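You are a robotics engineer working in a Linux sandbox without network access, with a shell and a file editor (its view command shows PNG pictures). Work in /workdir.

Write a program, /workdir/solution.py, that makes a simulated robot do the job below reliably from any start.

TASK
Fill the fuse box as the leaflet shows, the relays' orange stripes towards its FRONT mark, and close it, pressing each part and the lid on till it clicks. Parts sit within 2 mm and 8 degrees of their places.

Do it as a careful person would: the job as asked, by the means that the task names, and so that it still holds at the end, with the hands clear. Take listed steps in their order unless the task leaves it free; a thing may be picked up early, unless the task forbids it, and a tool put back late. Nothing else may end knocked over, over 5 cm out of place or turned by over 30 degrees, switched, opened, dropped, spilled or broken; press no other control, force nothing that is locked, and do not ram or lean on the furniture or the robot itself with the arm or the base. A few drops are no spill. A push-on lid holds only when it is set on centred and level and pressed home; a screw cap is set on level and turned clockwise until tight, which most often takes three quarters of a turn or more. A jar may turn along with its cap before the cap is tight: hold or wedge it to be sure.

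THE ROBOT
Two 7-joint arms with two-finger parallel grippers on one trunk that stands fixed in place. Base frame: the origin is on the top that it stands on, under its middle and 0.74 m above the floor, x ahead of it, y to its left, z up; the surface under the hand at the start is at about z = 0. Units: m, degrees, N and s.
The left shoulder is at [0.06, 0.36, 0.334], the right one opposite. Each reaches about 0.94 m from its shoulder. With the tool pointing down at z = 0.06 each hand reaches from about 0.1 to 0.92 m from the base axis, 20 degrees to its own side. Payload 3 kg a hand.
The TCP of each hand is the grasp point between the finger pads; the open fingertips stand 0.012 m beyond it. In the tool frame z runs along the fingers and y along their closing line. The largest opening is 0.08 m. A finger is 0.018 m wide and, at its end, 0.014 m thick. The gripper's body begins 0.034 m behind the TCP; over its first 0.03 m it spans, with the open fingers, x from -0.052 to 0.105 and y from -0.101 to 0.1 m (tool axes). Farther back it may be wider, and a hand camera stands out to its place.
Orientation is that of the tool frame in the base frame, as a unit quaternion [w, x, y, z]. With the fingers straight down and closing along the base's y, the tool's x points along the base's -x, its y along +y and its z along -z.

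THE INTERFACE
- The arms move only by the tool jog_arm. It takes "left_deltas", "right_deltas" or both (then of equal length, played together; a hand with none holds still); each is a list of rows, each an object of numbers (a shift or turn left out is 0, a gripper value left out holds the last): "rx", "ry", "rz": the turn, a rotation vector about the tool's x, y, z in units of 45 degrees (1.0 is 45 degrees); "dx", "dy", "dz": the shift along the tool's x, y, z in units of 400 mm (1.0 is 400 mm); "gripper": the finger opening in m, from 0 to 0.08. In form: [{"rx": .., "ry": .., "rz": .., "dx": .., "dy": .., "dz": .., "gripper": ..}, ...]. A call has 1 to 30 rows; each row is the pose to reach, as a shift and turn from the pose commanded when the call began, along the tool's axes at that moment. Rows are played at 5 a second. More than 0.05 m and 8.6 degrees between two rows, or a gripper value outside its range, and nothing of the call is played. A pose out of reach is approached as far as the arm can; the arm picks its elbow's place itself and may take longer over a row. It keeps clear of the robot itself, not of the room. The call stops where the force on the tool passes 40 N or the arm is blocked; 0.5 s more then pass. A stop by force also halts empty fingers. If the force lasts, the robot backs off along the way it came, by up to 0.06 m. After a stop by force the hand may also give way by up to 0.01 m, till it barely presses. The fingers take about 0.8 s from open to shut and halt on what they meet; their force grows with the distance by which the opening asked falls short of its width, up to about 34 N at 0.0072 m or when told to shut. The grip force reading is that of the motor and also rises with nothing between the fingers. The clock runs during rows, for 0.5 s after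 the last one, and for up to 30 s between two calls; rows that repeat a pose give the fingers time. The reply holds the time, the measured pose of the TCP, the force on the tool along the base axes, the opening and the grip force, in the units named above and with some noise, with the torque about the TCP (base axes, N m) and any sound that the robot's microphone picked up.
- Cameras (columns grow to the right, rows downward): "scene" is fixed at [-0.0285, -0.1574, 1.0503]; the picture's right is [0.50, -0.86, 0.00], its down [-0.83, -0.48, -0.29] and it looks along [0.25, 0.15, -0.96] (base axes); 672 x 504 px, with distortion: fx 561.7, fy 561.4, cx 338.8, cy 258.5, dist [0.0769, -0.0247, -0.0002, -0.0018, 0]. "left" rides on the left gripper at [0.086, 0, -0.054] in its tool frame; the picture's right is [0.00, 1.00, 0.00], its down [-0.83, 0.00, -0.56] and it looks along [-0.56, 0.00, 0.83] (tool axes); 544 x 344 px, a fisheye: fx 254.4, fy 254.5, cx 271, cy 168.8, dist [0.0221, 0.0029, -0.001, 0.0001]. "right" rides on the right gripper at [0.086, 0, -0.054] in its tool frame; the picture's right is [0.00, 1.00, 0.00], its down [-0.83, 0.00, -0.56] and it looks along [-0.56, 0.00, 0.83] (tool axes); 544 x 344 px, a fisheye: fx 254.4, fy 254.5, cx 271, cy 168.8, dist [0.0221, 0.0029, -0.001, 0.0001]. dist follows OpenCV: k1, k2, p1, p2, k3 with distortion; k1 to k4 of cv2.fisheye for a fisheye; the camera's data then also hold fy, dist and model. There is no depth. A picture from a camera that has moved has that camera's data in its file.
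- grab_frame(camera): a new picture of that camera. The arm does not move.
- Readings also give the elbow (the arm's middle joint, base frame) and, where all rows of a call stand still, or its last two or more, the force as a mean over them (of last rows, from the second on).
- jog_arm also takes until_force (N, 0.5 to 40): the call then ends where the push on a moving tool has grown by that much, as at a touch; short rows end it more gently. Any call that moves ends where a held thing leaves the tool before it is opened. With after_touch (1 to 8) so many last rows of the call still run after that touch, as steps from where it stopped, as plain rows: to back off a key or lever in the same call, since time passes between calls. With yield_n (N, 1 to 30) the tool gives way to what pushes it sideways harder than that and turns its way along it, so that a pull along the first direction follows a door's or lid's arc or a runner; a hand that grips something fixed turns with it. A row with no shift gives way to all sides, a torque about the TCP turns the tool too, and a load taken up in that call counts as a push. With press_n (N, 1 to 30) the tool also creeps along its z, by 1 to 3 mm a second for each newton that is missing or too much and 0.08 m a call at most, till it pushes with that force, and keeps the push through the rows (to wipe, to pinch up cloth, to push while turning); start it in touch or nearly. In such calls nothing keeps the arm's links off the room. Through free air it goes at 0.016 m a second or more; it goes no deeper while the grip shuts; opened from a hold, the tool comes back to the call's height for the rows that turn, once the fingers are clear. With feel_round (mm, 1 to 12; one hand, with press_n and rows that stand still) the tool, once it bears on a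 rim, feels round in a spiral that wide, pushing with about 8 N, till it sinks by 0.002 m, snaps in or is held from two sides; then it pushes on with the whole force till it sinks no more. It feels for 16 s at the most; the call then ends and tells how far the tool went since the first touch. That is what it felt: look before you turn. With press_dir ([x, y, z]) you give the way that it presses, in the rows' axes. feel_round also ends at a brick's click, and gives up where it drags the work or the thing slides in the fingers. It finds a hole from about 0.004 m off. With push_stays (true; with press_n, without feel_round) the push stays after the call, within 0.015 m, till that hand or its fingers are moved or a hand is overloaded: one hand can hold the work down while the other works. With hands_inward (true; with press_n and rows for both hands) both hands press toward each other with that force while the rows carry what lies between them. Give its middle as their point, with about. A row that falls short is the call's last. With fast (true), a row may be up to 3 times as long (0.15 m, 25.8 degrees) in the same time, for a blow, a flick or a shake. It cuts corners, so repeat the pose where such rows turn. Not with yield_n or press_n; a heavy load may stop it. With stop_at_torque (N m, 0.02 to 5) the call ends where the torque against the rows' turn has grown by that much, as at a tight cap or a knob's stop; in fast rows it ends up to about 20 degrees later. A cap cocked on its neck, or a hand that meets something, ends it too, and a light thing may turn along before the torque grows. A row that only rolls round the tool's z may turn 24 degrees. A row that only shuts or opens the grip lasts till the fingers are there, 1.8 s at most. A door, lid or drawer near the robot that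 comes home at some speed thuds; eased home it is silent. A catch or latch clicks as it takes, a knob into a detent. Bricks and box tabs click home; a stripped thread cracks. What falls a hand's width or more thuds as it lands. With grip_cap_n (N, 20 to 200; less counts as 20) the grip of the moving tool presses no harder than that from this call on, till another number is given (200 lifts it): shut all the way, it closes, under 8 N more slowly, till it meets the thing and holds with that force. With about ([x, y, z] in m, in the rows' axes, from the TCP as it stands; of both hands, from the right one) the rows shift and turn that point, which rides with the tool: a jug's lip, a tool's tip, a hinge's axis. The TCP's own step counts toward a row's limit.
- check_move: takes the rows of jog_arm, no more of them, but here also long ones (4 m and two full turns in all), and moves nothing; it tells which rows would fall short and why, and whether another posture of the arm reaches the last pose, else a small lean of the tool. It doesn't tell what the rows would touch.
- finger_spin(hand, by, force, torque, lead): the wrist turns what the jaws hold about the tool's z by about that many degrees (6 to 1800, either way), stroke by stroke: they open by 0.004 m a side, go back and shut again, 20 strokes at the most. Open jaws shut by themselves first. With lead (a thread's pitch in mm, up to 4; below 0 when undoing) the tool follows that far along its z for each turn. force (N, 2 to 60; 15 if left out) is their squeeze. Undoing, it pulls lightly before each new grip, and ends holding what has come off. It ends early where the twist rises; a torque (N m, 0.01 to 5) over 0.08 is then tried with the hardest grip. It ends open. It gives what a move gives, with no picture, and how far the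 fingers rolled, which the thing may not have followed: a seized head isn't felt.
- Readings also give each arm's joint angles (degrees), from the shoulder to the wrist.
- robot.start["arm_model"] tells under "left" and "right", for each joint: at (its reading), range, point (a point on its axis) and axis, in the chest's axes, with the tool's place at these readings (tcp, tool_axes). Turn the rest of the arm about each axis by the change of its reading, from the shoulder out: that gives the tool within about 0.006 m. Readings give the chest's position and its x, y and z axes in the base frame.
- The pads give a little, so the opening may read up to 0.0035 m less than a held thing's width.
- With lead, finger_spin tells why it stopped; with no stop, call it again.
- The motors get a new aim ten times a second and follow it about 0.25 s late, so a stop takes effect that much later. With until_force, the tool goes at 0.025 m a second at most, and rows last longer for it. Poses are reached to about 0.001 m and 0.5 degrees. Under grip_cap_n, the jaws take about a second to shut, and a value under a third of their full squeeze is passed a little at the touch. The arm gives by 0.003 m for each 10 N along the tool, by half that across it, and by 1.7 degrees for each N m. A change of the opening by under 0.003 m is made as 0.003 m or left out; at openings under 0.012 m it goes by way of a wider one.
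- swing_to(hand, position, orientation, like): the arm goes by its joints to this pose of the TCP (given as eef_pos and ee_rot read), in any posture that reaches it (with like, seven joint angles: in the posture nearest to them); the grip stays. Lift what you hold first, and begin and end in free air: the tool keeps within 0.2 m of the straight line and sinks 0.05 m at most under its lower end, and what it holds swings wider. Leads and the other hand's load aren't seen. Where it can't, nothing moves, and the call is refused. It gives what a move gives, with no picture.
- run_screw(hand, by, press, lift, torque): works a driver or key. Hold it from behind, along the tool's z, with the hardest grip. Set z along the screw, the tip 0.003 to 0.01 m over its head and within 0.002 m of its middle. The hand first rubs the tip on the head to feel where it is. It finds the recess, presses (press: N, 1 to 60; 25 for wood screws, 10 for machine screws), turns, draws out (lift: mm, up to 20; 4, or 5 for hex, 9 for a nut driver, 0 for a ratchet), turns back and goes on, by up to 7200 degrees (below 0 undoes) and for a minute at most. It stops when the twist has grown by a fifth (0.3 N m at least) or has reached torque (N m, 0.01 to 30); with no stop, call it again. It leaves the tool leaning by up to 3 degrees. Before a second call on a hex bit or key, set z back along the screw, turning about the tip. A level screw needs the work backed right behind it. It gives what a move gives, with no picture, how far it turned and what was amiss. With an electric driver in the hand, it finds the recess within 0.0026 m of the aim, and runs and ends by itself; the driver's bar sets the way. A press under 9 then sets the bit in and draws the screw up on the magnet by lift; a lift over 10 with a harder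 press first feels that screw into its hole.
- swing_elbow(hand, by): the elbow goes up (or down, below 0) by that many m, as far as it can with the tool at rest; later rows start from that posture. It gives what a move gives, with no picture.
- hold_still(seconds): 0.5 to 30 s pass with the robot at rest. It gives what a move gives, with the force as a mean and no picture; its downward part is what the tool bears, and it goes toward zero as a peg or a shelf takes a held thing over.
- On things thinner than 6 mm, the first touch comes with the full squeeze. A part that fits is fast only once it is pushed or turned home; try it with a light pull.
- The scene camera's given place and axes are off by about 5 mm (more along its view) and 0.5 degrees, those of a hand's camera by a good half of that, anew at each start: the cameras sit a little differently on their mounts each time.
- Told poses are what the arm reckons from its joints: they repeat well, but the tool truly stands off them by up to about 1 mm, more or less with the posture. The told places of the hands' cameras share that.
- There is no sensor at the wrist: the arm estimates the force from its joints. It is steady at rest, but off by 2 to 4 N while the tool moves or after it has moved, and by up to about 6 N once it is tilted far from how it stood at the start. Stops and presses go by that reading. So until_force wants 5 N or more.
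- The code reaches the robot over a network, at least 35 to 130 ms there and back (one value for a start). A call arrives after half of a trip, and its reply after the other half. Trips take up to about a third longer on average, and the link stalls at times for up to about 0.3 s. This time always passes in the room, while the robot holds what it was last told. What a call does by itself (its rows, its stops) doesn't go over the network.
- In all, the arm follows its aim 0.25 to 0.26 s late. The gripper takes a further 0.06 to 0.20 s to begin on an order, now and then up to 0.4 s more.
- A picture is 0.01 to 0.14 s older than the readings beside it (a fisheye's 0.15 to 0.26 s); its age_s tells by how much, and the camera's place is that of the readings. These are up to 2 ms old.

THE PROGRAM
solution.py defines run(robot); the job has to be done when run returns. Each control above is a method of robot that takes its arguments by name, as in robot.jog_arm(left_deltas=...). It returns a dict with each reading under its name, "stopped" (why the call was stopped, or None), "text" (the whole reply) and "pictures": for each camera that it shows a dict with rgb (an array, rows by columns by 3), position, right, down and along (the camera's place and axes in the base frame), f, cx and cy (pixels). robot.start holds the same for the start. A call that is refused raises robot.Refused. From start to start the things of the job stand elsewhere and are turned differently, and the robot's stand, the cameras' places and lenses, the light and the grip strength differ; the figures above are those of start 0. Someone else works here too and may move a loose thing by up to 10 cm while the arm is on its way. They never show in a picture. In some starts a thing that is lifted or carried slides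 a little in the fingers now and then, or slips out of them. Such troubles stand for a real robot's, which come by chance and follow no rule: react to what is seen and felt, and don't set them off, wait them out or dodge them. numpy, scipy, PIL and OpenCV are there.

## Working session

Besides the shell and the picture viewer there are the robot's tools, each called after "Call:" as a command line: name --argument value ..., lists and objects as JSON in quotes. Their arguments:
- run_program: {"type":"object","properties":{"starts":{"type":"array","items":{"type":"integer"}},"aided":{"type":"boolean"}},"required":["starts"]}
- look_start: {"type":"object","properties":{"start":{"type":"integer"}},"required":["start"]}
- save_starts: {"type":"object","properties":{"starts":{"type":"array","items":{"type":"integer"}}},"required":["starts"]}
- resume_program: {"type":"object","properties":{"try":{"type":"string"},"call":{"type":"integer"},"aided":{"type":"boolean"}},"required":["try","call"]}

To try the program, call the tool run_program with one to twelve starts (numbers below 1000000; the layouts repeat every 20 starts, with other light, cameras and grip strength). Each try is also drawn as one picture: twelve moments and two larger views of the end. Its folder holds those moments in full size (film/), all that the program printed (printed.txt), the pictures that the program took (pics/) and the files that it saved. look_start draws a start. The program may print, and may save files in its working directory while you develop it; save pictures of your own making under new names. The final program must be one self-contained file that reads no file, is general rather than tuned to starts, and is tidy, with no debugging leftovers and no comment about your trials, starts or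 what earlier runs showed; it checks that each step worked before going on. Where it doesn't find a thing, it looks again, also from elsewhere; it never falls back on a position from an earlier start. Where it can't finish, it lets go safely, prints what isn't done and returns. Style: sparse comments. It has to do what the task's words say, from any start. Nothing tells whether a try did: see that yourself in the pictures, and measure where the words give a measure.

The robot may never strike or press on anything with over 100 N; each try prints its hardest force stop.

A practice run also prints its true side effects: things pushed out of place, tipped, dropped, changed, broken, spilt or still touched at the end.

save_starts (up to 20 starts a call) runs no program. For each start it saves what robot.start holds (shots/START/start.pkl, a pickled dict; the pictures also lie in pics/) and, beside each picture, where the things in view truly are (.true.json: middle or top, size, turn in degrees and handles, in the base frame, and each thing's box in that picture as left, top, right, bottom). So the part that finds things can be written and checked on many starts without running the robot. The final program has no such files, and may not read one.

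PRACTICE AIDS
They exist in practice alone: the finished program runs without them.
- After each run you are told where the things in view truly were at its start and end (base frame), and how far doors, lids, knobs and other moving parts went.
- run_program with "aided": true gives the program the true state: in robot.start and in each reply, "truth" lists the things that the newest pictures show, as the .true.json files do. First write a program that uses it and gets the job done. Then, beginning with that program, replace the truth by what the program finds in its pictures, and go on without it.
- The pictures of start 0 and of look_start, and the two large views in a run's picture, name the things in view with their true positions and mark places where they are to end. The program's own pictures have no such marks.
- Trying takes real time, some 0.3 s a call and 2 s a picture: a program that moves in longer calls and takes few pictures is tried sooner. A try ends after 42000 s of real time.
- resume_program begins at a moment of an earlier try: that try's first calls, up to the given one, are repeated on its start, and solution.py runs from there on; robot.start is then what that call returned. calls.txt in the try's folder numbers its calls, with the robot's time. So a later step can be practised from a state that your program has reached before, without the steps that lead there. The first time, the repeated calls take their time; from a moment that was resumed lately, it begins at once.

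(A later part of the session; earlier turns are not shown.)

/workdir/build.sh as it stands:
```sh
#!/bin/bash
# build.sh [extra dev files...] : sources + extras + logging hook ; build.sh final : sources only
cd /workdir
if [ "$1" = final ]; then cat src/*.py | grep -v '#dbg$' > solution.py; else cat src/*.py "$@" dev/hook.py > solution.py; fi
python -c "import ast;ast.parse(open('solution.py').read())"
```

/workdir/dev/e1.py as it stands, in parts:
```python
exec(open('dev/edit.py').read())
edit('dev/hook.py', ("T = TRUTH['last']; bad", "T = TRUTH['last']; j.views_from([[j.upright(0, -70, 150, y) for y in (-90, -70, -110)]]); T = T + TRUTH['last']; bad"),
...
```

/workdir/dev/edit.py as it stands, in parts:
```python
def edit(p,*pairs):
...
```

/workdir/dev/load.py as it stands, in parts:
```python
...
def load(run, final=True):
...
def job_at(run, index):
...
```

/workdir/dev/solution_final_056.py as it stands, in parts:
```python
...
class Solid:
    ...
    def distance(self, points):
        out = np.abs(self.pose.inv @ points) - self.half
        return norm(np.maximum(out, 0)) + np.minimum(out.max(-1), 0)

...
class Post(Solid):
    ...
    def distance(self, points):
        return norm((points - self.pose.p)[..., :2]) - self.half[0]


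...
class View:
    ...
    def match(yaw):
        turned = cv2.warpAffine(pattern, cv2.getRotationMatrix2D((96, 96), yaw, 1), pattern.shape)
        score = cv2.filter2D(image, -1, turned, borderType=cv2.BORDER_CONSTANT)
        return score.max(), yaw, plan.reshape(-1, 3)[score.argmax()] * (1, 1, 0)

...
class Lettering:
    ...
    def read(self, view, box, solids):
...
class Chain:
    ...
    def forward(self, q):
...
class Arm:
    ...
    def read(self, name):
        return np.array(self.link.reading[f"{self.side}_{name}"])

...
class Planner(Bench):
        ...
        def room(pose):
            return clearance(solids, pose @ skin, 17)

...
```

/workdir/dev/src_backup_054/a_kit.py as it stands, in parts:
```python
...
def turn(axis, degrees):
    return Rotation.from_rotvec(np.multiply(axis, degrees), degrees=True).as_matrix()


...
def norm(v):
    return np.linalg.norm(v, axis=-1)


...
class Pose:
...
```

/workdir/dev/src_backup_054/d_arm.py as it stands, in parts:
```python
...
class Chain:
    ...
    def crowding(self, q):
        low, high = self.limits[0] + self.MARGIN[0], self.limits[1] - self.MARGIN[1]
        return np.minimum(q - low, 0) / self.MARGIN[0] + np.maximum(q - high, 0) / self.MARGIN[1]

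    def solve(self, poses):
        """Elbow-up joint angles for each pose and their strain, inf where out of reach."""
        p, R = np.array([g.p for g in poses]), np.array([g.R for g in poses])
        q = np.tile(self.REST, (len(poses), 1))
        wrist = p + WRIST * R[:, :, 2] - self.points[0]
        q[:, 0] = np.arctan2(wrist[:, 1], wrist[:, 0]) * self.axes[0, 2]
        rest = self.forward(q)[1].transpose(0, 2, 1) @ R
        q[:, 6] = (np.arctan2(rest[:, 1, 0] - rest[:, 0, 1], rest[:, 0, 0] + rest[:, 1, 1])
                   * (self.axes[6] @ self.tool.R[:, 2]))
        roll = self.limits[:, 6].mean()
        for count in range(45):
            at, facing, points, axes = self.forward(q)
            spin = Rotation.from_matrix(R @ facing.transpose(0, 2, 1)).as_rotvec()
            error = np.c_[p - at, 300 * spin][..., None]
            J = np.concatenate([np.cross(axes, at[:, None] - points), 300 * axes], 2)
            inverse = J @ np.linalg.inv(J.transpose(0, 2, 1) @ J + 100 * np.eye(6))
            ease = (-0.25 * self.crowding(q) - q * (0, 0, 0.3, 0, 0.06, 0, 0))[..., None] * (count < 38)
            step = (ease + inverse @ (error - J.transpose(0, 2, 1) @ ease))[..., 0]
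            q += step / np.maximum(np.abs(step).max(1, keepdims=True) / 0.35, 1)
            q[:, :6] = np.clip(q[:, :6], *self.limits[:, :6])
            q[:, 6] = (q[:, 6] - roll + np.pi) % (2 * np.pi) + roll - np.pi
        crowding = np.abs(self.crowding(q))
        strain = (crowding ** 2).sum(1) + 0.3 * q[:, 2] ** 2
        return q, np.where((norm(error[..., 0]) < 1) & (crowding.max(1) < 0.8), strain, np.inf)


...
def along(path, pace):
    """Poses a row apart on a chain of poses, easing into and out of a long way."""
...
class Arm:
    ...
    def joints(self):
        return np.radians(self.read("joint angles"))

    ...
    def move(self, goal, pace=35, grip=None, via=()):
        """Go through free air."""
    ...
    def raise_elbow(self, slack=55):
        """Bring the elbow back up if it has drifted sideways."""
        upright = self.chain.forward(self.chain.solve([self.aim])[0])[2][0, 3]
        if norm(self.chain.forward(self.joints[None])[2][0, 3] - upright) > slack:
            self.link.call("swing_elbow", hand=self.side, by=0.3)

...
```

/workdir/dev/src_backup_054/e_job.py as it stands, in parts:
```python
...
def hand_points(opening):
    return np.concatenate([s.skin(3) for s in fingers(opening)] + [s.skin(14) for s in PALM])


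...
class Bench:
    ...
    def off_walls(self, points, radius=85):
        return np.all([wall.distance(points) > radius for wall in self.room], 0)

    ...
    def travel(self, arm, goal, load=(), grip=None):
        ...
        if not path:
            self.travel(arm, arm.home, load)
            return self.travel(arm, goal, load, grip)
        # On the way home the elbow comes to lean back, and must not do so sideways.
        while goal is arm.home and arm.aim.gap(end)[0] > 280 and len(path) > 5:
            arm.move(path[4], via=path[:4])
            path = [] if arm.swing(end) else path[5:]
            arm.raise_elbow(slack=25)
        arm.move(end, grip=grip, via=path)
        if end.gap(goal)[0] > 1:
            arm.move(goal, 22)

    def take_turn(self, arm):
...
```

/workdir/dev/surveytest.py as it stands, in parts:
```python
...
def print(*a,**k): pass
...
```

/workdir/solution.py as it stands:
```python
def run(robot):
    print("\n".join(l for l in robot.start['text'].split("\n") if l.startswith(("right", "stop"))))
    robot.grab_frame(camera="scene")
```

Call:
resume_program --try "056_start555" --call 603

```text
start 555: the program ran to its end; ended at 1069 s after 1 calls; force stops 1, the hardest at 47 N; side effects: fb blade7 is still touched; picture: runs/057_start555/film.png
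truly, at the start (base frame, m): black cube relay middle [0.297, 0.225, 0.031], turned -90.0 degrees; grey cube relay middle [0.347, 0.231, 0.031], turned 8.0 degrees; black cube relay middle [0.227, 0.225, 0.031], turned -90.0 degrees; blue micro relay middle [0.367, 0.158, 0.031], turned -90.0 degrees; white micro relay middle [0.227, 0.158, 0.031], turned -90.0 degrees; blue micro relay middle [0.297, 0.158, 0.031], turned -90.0 degrees; green cartridge fuse middle [0.432, -0.192, 0.023], turned -90.0 degrees; pink cartridge fuse middle [0.382, -0.17, 0.023], turned -90.0 degrees; yellow cartridge fuse middle [0.432, -0.238, 0.023], turned -90.0 degrees; blue cartridge fuse middle [0.382, -0.26, 0.023], turned -90.0 degrees; red cartridge fuse middle [0.382, -0.215, 0.023], turned -90.0 degrees; red blade fuse middle [0.302, -0.198, 0.023], turned -90.0 degrees; blue blade fuse middle [0.227, -0.234, 0.023], turned -90.0 degrees; orange blade fuse middle [0.302, -0.27, 0.023], turned -90.0 degrees; yellow blade fuse middle [0.227, -0.162, 0.023], turned -90.0 degrees; red blade fuse middle [0.227, -0.27, 0.023], turned -90.0 degrees
truly, at the end (base frame, m): black cube relay middle [0.297, 0.075, 0.045], turned -90.0 degrees; grey cube relay middle [0.297, 0.031, 0.045], turned -90.0 degrees; black cube relay middle [0.297, -0.013, 0.045], turned -90.0 degrees; blue micro relay middle [0.297, -0.105, 0.045], turned -90.0 degrees; white micro relay middle [0.297, -0.077, 0.045], turned -90.0 degrees; blue micro relay middle [0.297, -0.049, 0.045], turned -90.0 degrees; green cartridge fuse middle [0.256, 0.076, 0.052], turned -90.0 degrees; pink cartridge fuse middle [0.256, 0.032, 0.052], turned -90.0 degrees; yellow cartridge fuse middle [0.256, -0.011,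 0.052], turned -90.0 degrees; blue cartridge fuse middle [0.256, -0.054, 0.052], turned -89.0 degrees; red cartridge fuse middle [0.256, -0.097, 0.052], turned -90.0 degrees; red blade fuse middle [0.218, 0.084, 0.049], turned -90.0 degrees; blue blade fuse middle [0.218, 0.057, 0.049], turned -90.0 degrees; orange blade fuse middle [0.218, 0.03, 0.049], turned -90.0 degrees; yellow blade fuse middle [0.218, 0.003, 0.049], turned -90.0 degrees; red blade fuse middle [0.218, -0.024, 0.049], turned -90.0 degrees
right_eef_pos: [0.4093, -0.0971, 0.1898]
right_ee_rot: [0.067, -0.499, 0.64, 0.581]
right_wrist_force: [2.2, 1.5, 0.8]
right_wrist_torque: [-0.13, 0.12, 0.17]
right_gripper_width: 0.0178
right_finger_force: 32.6
right_joint angles: [-60.1, 43.0, 73.8, 141.3, 33.9, 54.0, -85.5]
right_elbow: [0.2442, -0.522, 0.549]
right joints allow a turn about the tool's z of: [220.0, -170.0]
stops so far: 2, the hardest at 47 N
stopped in row 28 (right hand): the arm was blocked (forearm on something outside); the commanded pose is now the measured one
```

```bash
cd /workdir && ./build.sh final && md5sum solution.py dev/solution_final_056.py && cat > dev/elbows.py <<'E'
import re, glob, sys
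exec(open('/workdir/dev/load.py').read())
rows = []
for d in sorted(sum([glob.glob('/workdir/runs/%s*/log.txt' % a) for a in sys.argv[1:]], [])):
    run = d.split('/')[-2]
    try: j = job_at(run, 0)
    except Exception as e: continue
    last = {}; tag = ''
    for l in open(d):
        if l.startswith('CHECK'): tag = l.split()[2]
        m = re.match(r'  (\d+) \d+s (\w) (\w+) p\[([^]]*)\] r\[([^]]*)\].* J\[([^]]*)\]', l)
        if not m: continue
        arm = j.arms[m[2] == 'l']; q = np.array(m[6].split(), float); p = np.array(m[4].split(), float)
        pts = arm.chain.forward(np.radians(q)[None])[2][0]
        gap = min(w.distance(pts[3]) for w in j.room[1:])
        if m[2] == 'r' and gap < 190 or abs(q[2]) > 65:
            rows.append((gap, run, m[1], m[2], m[3], tag, last.get(m[2]), p.round(), q))
        last[m[2]] = (p.round(), q)
for r in sorted(rows, key=lambda r: r[0])[:22]: print('%.0f' % r[0], *r[1:6], *[x.astype(int) for x in r[6]], '->', r[7].astype(int), r[8].astype(int))
print(len(rows))
E
python dev/elbows.py 04 05
```

```text
96d735f5aced04b6efec96cc2ae15bef  solution.py
96d735f5aced04b6efec96cc2ae15bef  dev/solution_final_056.py
90 050_start496 915 r jog16 hand_over [474 267  92] [ 43  56  20  71 -19  56  21] -> [353 -73 200] [-78  32 108 160  34  23 -84]
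90 050_start496 916 r jog5 hand_over [353 -73 200] [-78  32 108 160  34  23 -84] -> [353 -73 200] [-78  32 108 160  34  23 -84]
101 042_start382 114 r jog12 survey [344  25 230] [ 82  -4 -30 139   5  45  49] -> [ 440 -188  340] [ 67 -30 -40 141 -16  64  37]
101 042_start382 115 r jog2 survey [ 440 -188  340] [ 67 -30 -40 141 -16  64  37] -> [ 440 -188  340] [ 67 -30 -40 141 -16  64  37]
112 043_start402 487 r jog10 advance [ 479 -186  334] [ 59 -19 -31 136 -21  62  44] -> [ 516 -347  422] [ 53 -27 -43 125 -19  76  18]
114 043_start402 488 r jog5 advance [ 516 -347  422] [ 53 -27 -43 125 -19  76  18] -> [ 516 -348  452] [ 53 -27 -42 121 -18  80  18]
134 045_start436 1632 r jog12 search [504 296 266] [  48   91  148   26 -146  111   19] -> [546  62 324] [ -29   80  104  116 -102   86   17]
136 043_start402 190 r jog11 advance [429   0 211] [ 70   1 -26 140  10  30   1] -> [ 478 -200  333] [ 56 -24 -35 140 -10  56  12]
148 042_start382 612 r jog12 advance [ 513 -188  323] [ 55 -12 -33 131  -6  59 -26] -> [ 520 -359  430] [ 39 -22 -33 123 -12  76  11]
152 042_start382 968 r jog12 advance [ 504 -184  321] [ 52 -13 -30 133  -6  58 -25] -> [ 519 -359  430] [ 36 -22 -31 124 -12  75  10]Traceback (most recent call last):
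  File "/workdir/dev/elbows.py", line 19, in <module>
    for r in sorted(rows, key=lambda r: r[0])[:22]: print('%.0f' % r[0], *r[1:6], *[x.astype(int) for x in r[6]], '->', r[7].astype(int), r[8].astype(int))
                                                                                                           ~^^^
TypeError: 'NoneType' object is not iterable
```

```bash
cd /workdir && sed -i 's/last.get(m\[2\])/last.get(m[2], (p, q))/; s/gap < 190 or abs(q\[2\]) > 65/gap < 215 or abs(q[2]) > 58/' dev/elbows.py && sed -i 's/^        if m\[2\] == .r. and gap\(.*\):$/        if (m[2] == "r" and gap\1) and np.abs(q - last.get(m[2], (p, q))[1]).max() > 15:/; s/\[:22\]/[:30]/' dev/elbows.py && python dev/elbows.py 046 049 050 | grep -v "start496 9[1-9]"
```

```text
162 049_start458 593 r swi0 advance [497  11 190] [ 30  16  12 121 -12  46 -65] -> [ 624 -361  430] [ 10   0 -11 104   0  76   0]
163 049_start458 402 r swi0 advance [498  -7 197] [ 44  12  -5 124   1  44 -19] -> [ 624 -360  429] [  4   0  -4 104   0  76   0]
163 049_start458 526 r swi0 advance [494  36 199] [ 42  16   0 118  -4  47 -69] -> [ 624 -360  429] [  4   0  -4 104   0  76   0]
163 049_start458 127 r swi0 search [438 -65 209] [ 25  -1  13 140   2  41 -22] -> [ 624 -359  429] [  5   0  -5 104   0  76   0]
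163 049_start458 832 r swi0 insert [499 -21 259] [ 29   6   9 122  -2  52  40] -> [ 624 -358  429] [  8   0  -8 104   0  76   0]
163 049_start458 97 r swi0 advance [447  57 229] [ 46  11   2 121  -4  49 -66] -> [ 624 -360  429] [  9   0  -9 104   0  76   0]
163 049_start458 28 r swi0  [497 -17 226] [ 30   9   9 124  -5  48 -63] -> [ 624 -360  429] [ 11   0 -11 104   0  76   0]
163 049_start458 822 r swi0 insert [500 -17 210] [ 31  11   7 124  -6  45 -14] -> [ 624 -360  430] [ 11   0 -11 104   0  76   0]
163 049_start458 654 r swi0 advance [491  -2 188] [ 33  14   8 124  -9  44 -67] -> [ 624 -359  429] [ 14   0 -14 104   0  76   0]
163 049_start458 722 r swi0 advance [478 -30 188] [ 33   9   6 130  -7  41 -70] -> [ 624 -360  429] [ 14   0 -14 104   0  76   0]
164 050_start498 99 r swi0 advance [441  58 229] [ 48  10   1 122  -4  48 -65] -> [ 615 -361  429] [ 22  -2 -22 106  -1  75   1]
166 050_start498 800 r swi0 advance [476 -35 188] [ 31   9   8 131  -8  41 -70] -> [ 615 -361  430] [ 12  -2 -12 106   0  76   0]
167 050_start498 662 r swi0 advance [490  12 195] [ 36  14   5 122  -8  45 -67] -> [ 615 -360  429] [  8  -2  -8 106   0  75   0]
167 050_start498 909 r swi0 insert [499 -24 261] [ 27   6  11 123  -3  52  40] -> [ 615 -361  430] [  7  -2  -7 106   0  76   0]
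167 050_start498 471 r swi0 advance [484   4 196] [ 56  13 -16 124   8  44  33] -> [ 615 -359  429] [ 14  -2 -13 106   0  75   0]
167 049_start458 545 r jog22 hand_over [ 623 -360  430] [  4   0  -4 104   0  75   0] -> [ 451 -129  312] [  2   8   0 148  99 108 -26]
167 050_start498 135 r swi0 search [471 -97 208] [ 29   0   4 138   0  41 -83] -> [ 616 -360  429] [ 11  -1 -11 106   0  76   0]
168 050_start498 726 r swi0 advance [464  24 196] [ 60  13 -18 124  10  44  34] -> [ 615 -360  429] [ 10  -1 -10 106   0  76   0]
168 050_start498 900 r swi0 insert [499 -19 211] [ 29  11  10 124  -7  47 -14] -> [ 615 -360  428] [  9  -1  -9 106   0  76   0]
168 050_start498 172 r swi0 search [ 472 -105  210] [ 24   0   8 139   0  41 -84] -> [ 615 -360  429] [  7  -1  -7 106   0  76   0]
168 050_start498 597 r swi0 advance [496  32 200] [ 41  16   2 118  -6  47 -68] -> [ 615 -360  429] [  5  -1  -5 106   0  76   0]
168 050_start498 28 r swi0  [493 -24 221] [ 23   9  16 125  -7  48 -62] -> [ 615 -360  429] [  4  -1  -4 106   0  76   0]
168 050_start498 204 r swi0 search [ 471 -110  207] [ 18   0  13 139   1  41 -27] -> [ 615 -361  430] [  2  -2  -2 106   0  76   0]
177 050_start498 619 r jog20 hand_over [ 615 -360  429] [  5  -2  -5 106   0  75   0] -> [ 341 -138  178] [  4   9   0 162  93  90 -82]
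182 049_start458 610 r jog13 hand_over [ 624 -359  429] [ 11   0 -11 104   0  76   0] -> [511 -97 433] [ 15   2  -4 110  52  95  20]
191 050_start498 680 r jog28 hand_over [ 615 -360  430] [  8  -1  -8 105   0  76   0] -> [401 -66 284] [  24   -6    2  135   42   71 -153]
197 050_start482 668 r jog29 hand_over [ 519 -361  430] [  0 -18   0 124   0  74   0] -> [373 -60 299] [  42  -18   -7  146   35   54 -156]
198 049_start458 73 r jog20 survey [ 624 -360  429] [ 11   0 -11 104   0  76   0] -> [ 313 -129  119] [ 34  -7  10 166   3  20 -50]
48
```

```bash
cd /workdir && cat > dev/elbows.py <<'E'
import re, glob, sys
exec(open('/workdir/dev/load.py').read())
rows = []
for d in sorted(sum([glob.glob('/workdir/runs/%s*/log.txt' % a) for a in sys.argv[2:]], [])):
    run = d.split('/')[-2]
    try: j = job_at(run, 0)
    except Exception as e: continue
    recs = {'l': [], 'r': []}; tag = ''
    for l in open(d):
        if l.startswith('CHECK'): tag = l.split()[2]
        m = re.match(r'  (\d+) \d+s (\w) (\w+) p\[([^]]*)\] r\[([^]]*)\].* J\[([^]]*)\]', l)
        if m: recs[m[2]].append((m[1], m[3], tag, np.array(m[4].split(), float), np.array(m[5].split(), float), np.array(m[6].split(), float)))
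    for s, R in recs.items():
        arm = j.arms[s == 'l']; Q = np.radians([r[5] for r in R])
        el = arm.chain.forward(Q)[2][:, 3]
        up = arm.chain.forward(arm.chain.solve([Pose(r[3], turn(r[4], 1) @ DOWN) for r in R])[0])[2][:, 3]
        off = norm(el - up); gap = np.min([w.distance(el) for w in j.room[1:]], 0)
        for i in range(1, len(R)):
            if off[i] - off[i - 1] > 30: rows.append((off[i], 'gap %.0f' % gap[i], run[-3:], s, *R[i][:3], R[i - 1][3].astype(int), R[i - 1][5].astype(int), '->', R[i][3].astype(int), R[i][5].astype(int)))
rows.sort(key=lambda r: -r[0])
for r in rows[:int(sys.argv[1])]: print('%.0f' % r[0], *r[1:])
print(len(rows), np.percentile([r[0] for r in rows], (50, 90, 99)))
E
python dev/elbows.py 18 046 049 050
```

```text
168 gap 90 496 r 915 jog16 hand_over [474 267  91] [ 43  56  20  71 -19  56  21] -> [353 -73 199] [-78  32 108 160  34  23 -84]
166 gap 607 452 l 855 jog26 advance [454  15  88] [ 78  26 -34 131  26  31 -50] -> [477 224  89] [ 92  33 -66 144  58  36  68]
137 gap 361 482 l 130 jog13 search [ 282 -132  119] [  18   27   47  128  -33   38 -107] -> [ 282 -132  119] [   6   36   59  126  -46   43 -173]
132 gap 510 481 r 84 jog13 survey [296 190 119] [101  32 -35 116  27  41 -25] -> [296 190 118] [112  38 -47 114  39  46  42]
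130 gap 481 482 l 666 jog28 hand_over [373 192  89] [ 80   3 -50 164   8  15  71] -> [363 105 207] [  95  -24  -79  157   66   49 -123]
128 gap 436 459 l 820 jog30 advance [ 217 -150   88] [ 54  23  17 130 -13  29  82] -> [ 251 -298   88] [ 38  53  44  92 -43  54 -83]
124 gap 528 496 r 919 jog21 hand_over [352 -73 200] [ -95   17  128  157   58   35 -101] -> [479 266  91] [-91 -70 124  68  57  69 -56]
121 gap 451 459 l 914 jog30 insert [429  50 101] [ 30  14   9 141  -5  25  73] -> [ 244 -186  101] [ 28  35  43 120 -38  40 -64]
109 gap 511 452 l 719 jog30 advance [619 358 430] [ -5  -1   5 105   0  76   0] -> [ 221 -271   90] [ 42  44  37 102 -36  46 -82]
105 gap 504 462 r 207 jog30 advance [176 276 104] [  59   40   16   97   22   56 -122] -> [378 250 104] [106  50 -44 104   6  29  70]
105 gap 499 445 r 84 jog13 survey [297 191 120] [ 94  29 -28 116  21  39 -22] -> [297 191 119] [106  34 -41 115  33  43  45]
104 gap 407 482 l 129 jog30 search [ 282 -131  120] [ 52  19  13 129  -8  32  71] -> [ 282 -132  119] [  18   27   47  128  -33   38 -107]
104 gap 492 452 l 386 jog17 advance [306 -95  89] [ 38  22  22 133 -17  28 -16] -> [ 299 -198   88] [ 32  38  36 112 -34  41 -91]
102 gap 515 444 l 887 jog12 advance [269 -46  87] [  37   15   23  145  -15   22 -107] -> [ 242 -319   86] [ 46  53  37  87 -36  52 -86]
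102 gap 445 459 l 119 jog9 advance [ 285 -391  119] [ 56  66  34  54 -33  69 -65] -> [ 275 -345   88] [ 45  60  40  75 -40  59 -88]
98 gap 501 482 r 206 jog30 advance [175 275 106] [  61   39   14   98   25   55 -122] -> [378 251 106] [105  49 -43 104   4  28  71]
98 gap 500 444 l 710 jog30 advance [267  34  87] [ 51   6   6 159  -2  15  58] -> [ 294 -284   88] [ 41  48  34  93 -34  49 -91]
96 gap 418 496 r 930 jog18 search [326  39 179] [ -4   6  59 140  -8  37  62] -> [481 274 119] [ 29  64  46  66 -44  67 -16]
246 [ 60.84  89.63 134.32]
```

```bash
cd /workdir && cat > dev/drift.py <<'E'
exec(open('/workdir/dev/load.py').read())
import re
def follow(chain, q, poses, W=np.ones(7), pull=0):
    out = []; q = q.copy()[None]
    for g in poses:
        for _ in range(3):
            at, facing, points, axes = chain.forward(q)
            e = np.r_[g.p - at[0], 300 * Rotation.from_matrix(g.R @ facing[0].T).as_rotvec()]
            J = np.concatenate([np.cross(axes[0], at - points[0]), 300 * axes[0]], 1).T
            Ji = (W[:, None] * J.T) @ np.linalg.inv(J * W @ J.T + 10 * np.eye(6))
            z = -pull * (q[0] - chain.REST)
            q = q + z + Ji @ (e - J @ z)
        out.append(q[0])
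    return np.array(out)
def paths(arm, q0, start, end):
    shares = np.linspace(0, 1, 15)[:, None]
    arc, R = arm.chain.forward(q0 + shares * (arm.chain.solve([end])[0] - q0))[:2]
    line = start.p + shares * (end.p - start.p)
    ways = (arc, line) if start.gap(end)[0] > 280 else (line, arc)
    pts = hand_points(10)
    return [[(P := Pose(*s)) + max(0, 66 - (P @ pts)[:, 2].min()) * Z for s in zip(w, R)][1:-1] + [end] for w in ways]
def moves(run):
    j = job_at(run, 0); last = {}; tag = ''
    for l in open('/workdir/runs/%s/log.txt' % run):
        if l.startswith('CHECK'): tag = l.split()[2]
        m = re.match(r'  (\d+) \d+s (\w) (\w+) p\[([^]]*)\] r\[([^]]*)\].* J\[([^]]*)\]', l)
        if not m: continue
        P, q = Pose(np.array(m[4].split(), float), turn(np.array(m[5].split(), float), 1) @ DOWN), np.radians(np.array(m[6].split(), float))
        if m[2] in last and m[3][:3] == 'jog' and 10 < int(m[3][3:]) < 30 and np.abs(q - last[m[2]][1]).max() > 0.6:
            yield j, j.arms[m[2] == 'l'], int(m[1]), tag, *last[m[2]], P, q
        last[m[2]] = P, q
if __name__ == '__main__':
    for run in ('050_start496', '050_start482'):
        errs = []
        for j, arm, call, tag, P0, q0, P1, q1 in moves(run):
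            path = paths(arm, q0, P0, P1)[0]
            el = lambda q: arm.chain.forward(q[None])[2][0, 3]
            pred = follow(arm.chain, q0, along([P0] + path, 20))[-1]
            up = el(arm.chain.solve([P1])[0][0])
            errs.append((norm(el(q1) - up), norm(el(pred) - el(q1))))
            if errs[-1][0] > 95: print(run[-3:], call, tag, np.round(errs[-1]), np.degrees(q1).round(), np.degrees(pred).round())
        print(np.percentile(errs, (50, 90, 100), axis=0).T)
E
python dev/drift.py
```

```text
496 915 hand_over [168.  27.] [-78.  32. 108. 160.  34.  23. -84.] [-80.  28. 112. 159.  43.  26. -91.]
496 919 hand_over [124.   4.] [-91. -70. 124.  68.  57.  69. -56.] [-91. -71. 124.  68.  58.  69. -57.]
496 930 search [96.  2.] [ 29.  64.  46.  66. -44.  67. -16.] [ 29.  64.  45.  66. -44.  67. -16.]
[[ 12.24  57.34 168.43]
 [  2.4    4.47  26.93]]
482 130 search [137.   3.] [   6.   36.   59.  126.  -46.   43. -173.] [   6.   35.   59.  127.  -46.   43. -173.]
482 666 hand_over [130.  51.] [  95.  -24.  -79.  157.   66.   49. -123.] [  89.  -15.  -73.  157.   72.   57. -126.]
[[ 16.59  73.53 136.51]
 [  2.36   4.5   51.14]]
```

```bash
cd /workdir && cp -r src dev/src_backup_056 && python - <<'E'
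exec(open('dev/edit.py').read())
edit('src/d_arm.py',
 ('''    def solve(self, poses):
''','''    def correction(self, q, p, R, wish):
        """How far the tool is from each pose, and the joint step nearest to the wished one that closes the gap."""
        at, facing, points, axes = self.forward(q)
        spin = Rotation.from_matrix(R @ facing.transpose(0, 2, 1)).as_rotvec()
        error = np.c_[p - at, 300 * spin]
        J = np.concatenate([np.cross(axes, at[:, None] - points), 300 * axes], 2)
        inverse = J @ np.linalg.inv(J.transpose(0, 2, 1) @ J + 100 * np.eye(6))
        return norm(error), wish + np.einsum("bij,bj->bi", inverse, error - np.einsum("bi,bij->bj", wish, J))

    def follow(self, q, poses):
        """The joint angles at each pose when the arm is jogged through them, moving its joints least."""
        track = [q[None]]
        for pose, _ in product(poses, range(3)):
            track.append(track[-1] + self.correction(track[-1], pose.p, pose.R, np.zeros((1, 7)))[1])
        return np.concatenate(track[3::3])

    def elbows(self, q):
        return self.forward(q)[2][:, 3]

    def solve(self, poses):
'''),
 (('            at, facing, points, axes = self.forward(q)\n            spin','            q += step /'),
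  '''            ease = (-0.25 * self.crowding(q) - q * (0, 0, 0.3, 0, 0.06, 0, 0)) * (count < 38)
            error, step = self.correction(q, p, R, ease)
'''),
 ('(norm(error[..., 0]) < 1)','(error < 1)'),
 ('''        upright = self.chain.forward(self.chain.solve([self.aim])[0])[2][0, 3]
        if norm(self.chain.forward(self.joints[None])[2][0, 3] - upright) > slack:
''','''        elbow, upright = self.chain.elbows(np.r_[[self.joints], self.chain.solve([self.aim])[0]])
        if norm(elbow - upright) > slack:
'''))
edit('src/e_job.py',
 ('''        arm.move(end, grip=grip, via=path)
        if end.gap(goal)[0] > 1:
            arm.move(goal, 22)
''','''        self.pass_along(arm, path + [end], grip)
        if end.gap(goal)[0] > 1:
            arm.move(goal, 22)

    def pass_along(self, arm, path, grip):
        """Follow a path, halting to raise the elbow wherever it would drift near a wall."""
        elbows, upright = map(arm.chain.elbows, (arm.chain.follow(arm.joints, path), arm.chain.solve(path)[0]))
        astray = (norm(elbows - upright) > 25) & ~self.off_walls(elbows, 155)
        halt = astray.argmax() if astray.any() else len(path) - 1
        arm.move(path[halt], grip=grip, via=path[:halt])
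        if astray.any():
            print("ASTRAY", halt, len(path), elbows[halt], elbows[-1])  #dbg
            arm.raise_elbow(slack=15)
            self.pass_along(arm, path[halt + 1:], grip) if path[halt + 1:] else arm.move(path[-1])
'''))
E
sed -n '/    def solve/,/np.inf)$/p' src/d_arm.py; cat > dev/drift2.py <<'E'
__name__ = 'x'
exec(open('/workdir/dev/drift.py').read())
def gaps(j, el): return np.min([w.distance(el) for w in j.room[1:]], 0)
def sim(j, arm, q, path):
    worst, halts = 999, []
    while path:
        Q, U = arm.chain.follow(q, path), arm.chain.solve(path)[0]
        el, up = arm.chain.elbows(Q), arm.chain.elbows(U)
        astray = (norm(el - up) > 25) & (gaps(j, el) < 155)
        h = astray.argmax() if astray.any() else len(path) - 1
        worst = min(worst, gaps(j, el)[:h + 1].min())
        if astray.any(): halts.append((int(h), np.degrees(Q[h][:3]).round().tolist(), np.degrees(U[h][:3]).round().tolist()))
        q, path = U[h], path[h + 1:]
    return worst, halts
n = 0
for run in sys.argv[1:]:
    for j, arm, call, tag, P0, q0, P1, q1 in moves(run):
        if arm.side == 'left': continue
        path = paths(arm, q0, P0, P1)[0]; n += 1
        worst, halts = sim(j, arm, q0, path)
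        if halts: print(run[-3:], call, tag, 'before %.0f after %.0f' % (gaps(j, arm.chain.elbows(arm.chain.follow(q0, path))).min(), worst), halts)
print(n)
j = job_at('050_start481', 0); arm = j.arms[0]
P1 = Pose((409.3, -97.1, 189.8), Rotation.from_quat([-0.499, 0.64, 0.581, 0.067]).as_matrix())
for yaw in (10, 30):
    P0 = Pose((430, 225, 90), turn(Z, yaw) @ DOWN); q0 = arm.chain.solve([P0])[0][0]
    for path in paths(arm, q0, P0, P1):
        Q = arm.chain.follow(q0, path)
        print('555', np.degrees(Q[-1]).round(), gaps(j, arm.chain.elbows(Q)).round()[6:], sim(j, arm, q0, path))
E
python dev/drift2.py 050_start496 050_start498 049_start458 050_start482 050_start481 049_start452
```

```text
    def solve(self, poses):
        """Elbow-up joint angles for each pose and their strain, inf where out of reach."""
        p, R = np.array([g.p for g in poses]), np.array([g.R for g in poses])
        q = np.tile(self.REST, (len(poses), 1))
        wrist = p + WRIST * R[:, :, 2] - self.points[0]
        q[:, 0] = np.arctan2(wrist[:, 1], wrist[:, 0]) * self.axes[0, 2]
        rest = self.forward(q)[1].transpose(0, 2, 1) @ R
        q[:, 6] = (np.arctan2(rest[:, 1, 0] - rest[:, 0, 1], rest[:, 0, 0] + rest[:, 1, 1])
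                   * (self.axes[6] @ self.tool.R[:, 2]))
        roll = self.limits[:, 6].mean()
        for count in range(45):
            ease = (-0.25 * self.crowding(q) - q * (0, 0, 0.3, 0, 0.06, 0, 0)) * (count < 38)
            error, step = self.correction(q, p, R, ease)
            q += step / np.maximum(np.abs(step).max(1, keepdims=True) / 0.35, 1)
            q[:, :6] = np.clip(q[:, :6], *self.limits[:, :6])
            q[:, 6] = (q[:, 6] - roll + np.pi) % (2 * np.pi) + roll - np.pi
        crowding = np.abs(self.crowding(q))
        strain = (crowding ** 2).sum(1) + 0.3 * q[:, 2] ** 2
        return q, np.where((error < 1) & (crowding.max(1) < 0.8), strain, np.inf)
496 915 hand_over before 121 after 121 [(13, [-82.0, 26.0, 113.0], [34.0, -10.0, -2.0])]
236
555 [ -14.   15.   27.  138.   61.   77. -104.] [361. 342. 325. 310. 296. 284. 275. 268.] (np.float64(267.54204396534067), [])
555 [ -10.   14.   24.  138.   62.   78. -104.] [377. 358. 340. 324. 309. 295. 283. 272.] (np.float64(271.9962796786449), [])
555 [  -9.   14.   23.  138.   62.   78. -105.] [365. 347. 330. 316. 302. 291. 281. 274.] (np.float64(273.68850598499944), [])
555 [  -6.   14.   20.  138.   63.   79. -105.] [380. 362. 345. 329. 314. 301. 289. 278.] (np.float64(277.52909684018607), [])
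```

```bash
cd /workdir && md5sum solution.py dev/solution_final_056.py && wc -l src/*.py solution.py && diff -r src dev/src_backup_056 | head -150
```

```text
96d735f5aced04b6efec96cc2ae15bef  solution.py
96d735f5aced04b6efec96cc2ae15bef  dev/solution_final_056.py
   170 src/a_kit.py
   204 src/b_view.py
   396 src/c_parts.py
   244 src/d_arm.py
   191 src/e_job.py
   265 src/f_plan.py
   130 src/g_find.py
   398 src/h_job.py
  1954 solution.py
  3952 total
diff -r src/d_arm.py dev/src_backup_056/d_arm.py
36,54d35
<     def correction(self, q, p, R, wish):
<         """How far the tool is from each pose, and the joint step nearest to the wished one that closes the gap."""
<         at, facing, points, axes = self.forward(q)
<         spin = Rotation.from_matrix(R @ facing.transpose(0, 2, 1)).as_rotvec()
<         error = np.c_[p - at, 300 * spin]
<         J = np.concatenate([np.cross(axes, at[:, None] - points), 300 * axes], 2)
<         inverse = J @ np.linalg.inv(J.transpose(0, 2, 1) @ J + 100 * np.eye(6))
<         return norm(error), wish + np.einsum("bij,bj->bi", inverse, error - np.einsum("bi,bij->bj", wish, J))
< 
<     def follow(self, q, poses):
<         """The joint angles at each pose when the arm is jogged through them, moving its joints least."""
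<         track = [q[None]]
<         for pose, _ in product(poses, range(3)):
<             track.append(track[-1] + self.correction(track[-1], pose.p, pose.R, np.zeros((1, 7)))[1])
<         return np.concatenate(track[3::3])
< 
<     def elbows(self, q):
<         return self.forward(q)[2][:, 3]
< 
66,67c47,53
<             ease = (-0.25 * self.crowding(q) - q * (0, 0, 0.3, 0, 0.06, 0, 0)) * (count < 38)
<             error, step = self.correction(q, p, R, ease)
---
>             at, facing, points, axes = self.forward(q)
>             spin = Rotation.from_matrix(R @ facing.transpose(0, 2, 1)).as_rotvec()
>             error = np.c_[p - at, 300 * spin][..., None]
>             J = np.concatenate([np.cross(axes, at[:, None] - points), 300 * axes], 2)
>             inverse = J @ np.linalg.inv(J.transpose(0, 2, 1) @ J + 100 * np.eye(6))
>             ease = (-0.25 * self.crowding(q) - q * (0, 0, 0.3, 0, 0.06, 0, 0))[..., None] * (count < 38)
>             step = (ease + inverse @ (error - J.transpose(0, 2, 1) @ ease))[..., 0]
73c59
<         return q, np.where((error < 1) & (crowding.max(1) < 0.8), strain, np.inf)
---
>         return q, np.where((norm(error[..., 0]) < 1) & (crowding.max(1) < 0.8), strain, np.inf)
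182,183c168,169
<         elbow, upright = self.chain.elbows(np.r_[[self.joints], self.chain.solve([self.aim])[0]])
<         if norm(elbow - upright) > slack:
---
>         upright = self.chain.forward(self.chain.solve([self.aim])[0])[2][0, 3]
>         if norm(self.chain.forward(self.joints[None])[2][0, 3] - upright) > slack:
diff -r src/e_job.py dev/src_backup_056/e_job.py
113c113
<         self.pass_along(arm, path + [end], grip)
---
>         arm.move(end, grip=grip, via=path)
116,126d115
< 
<     def pass_along(self, arm, path, grip):
<         """Follow a path, halting to raise the elbow wherever it would drift near a wall."""
<         elbows, upright = map(arm.chain.elbows, (arm.chain.follow(arm.joints, path), arm.chain.solve(path)[0]))
<         astray = (norm(elbows - upright) > 25) & ~self.off_walls(elbows, 155)
<         halt = astray.argmax() if astray.any() else len(path) - 1
<         arm.move(path[halt], grip=grip, via=path[:halt])
<         if astray.any():
<             print("ASTRAY", halt, len(path), elbows[halt], elbows[-1])  #dbg
<             arm.raise_elbow(slack=15)
<             self.pass_along(arm, path[halt + 1:], grip) if path[halt + 1:] else arm.move(path[-1])
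```

```bash
cd /workdir && cat dev/drift.py dev/drift2.py dev/elbows.py; ls; ls runs 2>/dev/null | tail -30
```

```text
exec(open('/workdir/dev/load.py').read())
import re
def follow(chain, q, poses, W=np.ones(7), pull=0):
    out = []; q = q.copy()[None]
    for g in poses:
        for _ in range(3):
            at, facing, points, axes = chain.forward(q)
            e = np.r_[g.p - at[0], 300 * Rotation.from_matrix(g.R @ facing[0].T).as_rotvec()]
            J = np.concatenate([np.cross(axes[0], at - points[0]), 300 * axes[0]], 1).T
            Ji = (W[:, None] * J.T) @ np.linalg.inv(J * W @ J.T + 10 * np.eye(6))
            z = -pull * (q[0] - chain.REST)
            q = q + z + Ji @ (e - J @ z)
        out.append(q[0])
    return np.array(out)
def paths(arm, q0, start, end):
    shares = np.linspace(0, 1, 15)[:, None]
    arc, R = arm.chain.forward(q0 + shares * (arm.chain.solve([end])[0] - q0))[:2]
    line = start.p + shares * (end.p - start.p)
    ways = (arc, line) if start.gap(end)[0] > 280 else (line, arc)
    pts = hand_points(10)
    return [[(P := Pose(*s)) + max(0, 66 - (P @ pts)[:, 2].min()) * Z for s in zip(w, R)][1:-1] + [end] for w in ways]
def moves(run):
    j = job_at(run, 0); last = {}; tag = ''
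    for l in open('/workdir/runs/%s/log.txt' % run):
        if l.startswith('CHECK'): tag = l.split()[2]
        m = re.match(r'  (\d+) \d+s (\w) (\w+) p\[([^]]*)\] r\[([^]]*)\].* J\[([^]]*)\]', l)
        if not m: continue
        P, q = Pose(np.array(m[4].split(), float), turn(np.array(m[5].split(), float), 1) @ DOWN), np.radians(np.array(m[6].split(), float))
        if m[2] in last and m[3][:3] == 'jog' and 10 < int(m[3][3:]) < 30 and np.abs(q - last[m[2]][1]).max() > 0.6:
            yield j, j.arms[m[2] == 'l'], int(m[1]), tag, *last[m[2]], P, q
        last[m[2]] = P, q
if __name__ == '__main__':
    for run in ('050_start496', '050_start482'):
        errs = []
        for j, arm, call, tag, P0, q0, P1, q1 in moves(run):
            path = paths(arm, q0, P0, P1)[0]
            el = lambda q: arm.chain.forward(q[None])[2][0, 3]
            pred = follow(arm.chain, q0, along([P0] + path, 20))[-1]
            up = el(arm.chain.solve([P1])[0][0])
            errs.append((norm(el(q1) - up), norm(el(pred) - el(q1))))
            if errs[-1][0] > 95: print(run[-3:], call, tag, np.round(errs[-1]), np.degrees(q1).round(), np.degrees(pred).round())
        print(np.percentile(errs, (50, 90, 100), axis=0).T)
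__name__ = 'x'
exec(open('/workdir/dev/drift.py').read())
def gaps(j, el): return np.min([w.distance(el) for w in j.room[1:]], 0)
def sim(j, arm, q, path):
    worst, halts = 999, []
    while path:
        Q, U = arm.chain.follow(q, path), arm.chain.solve(path)[0]
        el, up = arm.chain.elbows(Q), arm.chain.elbows(U)
        astray = (norm(el - up) > 25) & (gaps(j, el) < 155)
        h = astray.argmax() if astray.any() else len(path) - 1
        worst = min(worst, gaps(j, el)[:h + 1].min())
        if astray.any(): halts.append((int(h), np.degrees(Q[h][:3]).round().tolist(), np.degrees(U[h][:3]).round().tolist()))
        q, path = U[h], path[h + 1:]
    return worst, halts
n = 0
for run in sys.argv[1:]:
    for j, arm, call, tag, P0, q0, P1, q1 in moves(run):
        if arm.side == 'left': continue
        path = paths(arm, q0, P0, P1)[0]; n += 1
        worst, halts = sim(j, arm, q0, path)
        if halts: print(run[-3:], call, tag, 'before %.0f after %.0f' % (gaps(j, arm.chain.elbows(arm.chain.follow(q0, path))).min(), worst), halts)
print(n)
j = job_at('050_start481', 0); arm = j.arms[0]
P1 = Pose((409.3, -97.1, 189.8), Rotation.from_quat([-0.499, 0.64, 0.581, 0.067]).as_matrix())
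for yaw in (10, 30):
    P0 = Pose((430, 225, 90), turn(Z, yaw) @ DOWN); q0 = arm.chain.solve([P0])[0][0]
    for path in paths(arm, q0, P0, P1):
        Q = arm.chain.follow(q0, path)
        print('555', np.degrees(Q[-1]).round(), gaps(j, arm.chain.elbows(Q)).round()[6:], sim(j, arm, q0, path))
import re, glob, sys
exec(open('/workdir/dev/load.py').read())
rows = []
for d in sorted(sum([glob.glob('/workdir/runs/%s*/log.txt' % a) for a in sys.argv[2:]], [])):
    run = d.split('/')[-2]
    try: j = job_at(run, 0)
    except Exception as e: continue
    recs = {'l': [], 'r': []}; tag = ''
    for l in open(d):
        if l.startswith('CHECK'): tag = l.split()[2]
        m = re.match(r'  (\d+) \d+s (\w) (\w+) p\[([^]]*)\] r\[([^]]*)\].* J\[([^]]*)\]', l)
        if m: recs[m[2]].append((m[1], m[3], tag, np.array(m[4].split(), float), np.array(m[5].split(), float), np.array(m[6].split(), float)))
    for s, R in recs.items():
        arm = j.arms[s == 'l']; Q = np.radians([r[5] for r in R])
        el = arm.chain.forward(Q)[2][:, 3]
        up = arm.chain.forward(arm.chain.solve([Pose(r[3], turn(r[4], 1) @ DOWN) for r in R])[0])[2][:, 3]
        off = norm(el - up); gap = np.min([w.distance(el) for w in j.room[1:]], 0)
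        for i in range(1, len(R)):
            if off[i] - off[i - 1] > 30: rows.append((off[i], 'gap %.0f' % gap[i], run[-3:], s, *R[i][:3], R[i - 1][3].astype(int), R[i - 1][5].astype(int), '->', R[i][3].astype(int), R[i][5].astype(int)))
rows.sort(key=lambda r: -r[0])
for r in rows[:int(sys.argv[1])]: print('%.0f' % r[0], *r[1:])
print(len(rows), np.percentile([r[0] for r in rows], (50, 90, 99)))
build.sh
crop.py
dev
ends.png
pics
runs
sheet.py
shots
solution.py
src
start0
t.py
t2.py
v.png
v1.png
v2.png
050_start481
050_start482
050_start496
050_start498
051_start498
052_start503
052_start510
052_start514
052_start519
053_start519
054_start522
054_start525
054_start527
054_start531
054_start532
054_start536
054_start537
054_start538
055_start532
056_start540
056_start541
056_start544
056_start546
056_start548
056_start549
056_start550
056_start552
056_start553
056_start555
057_start555
```

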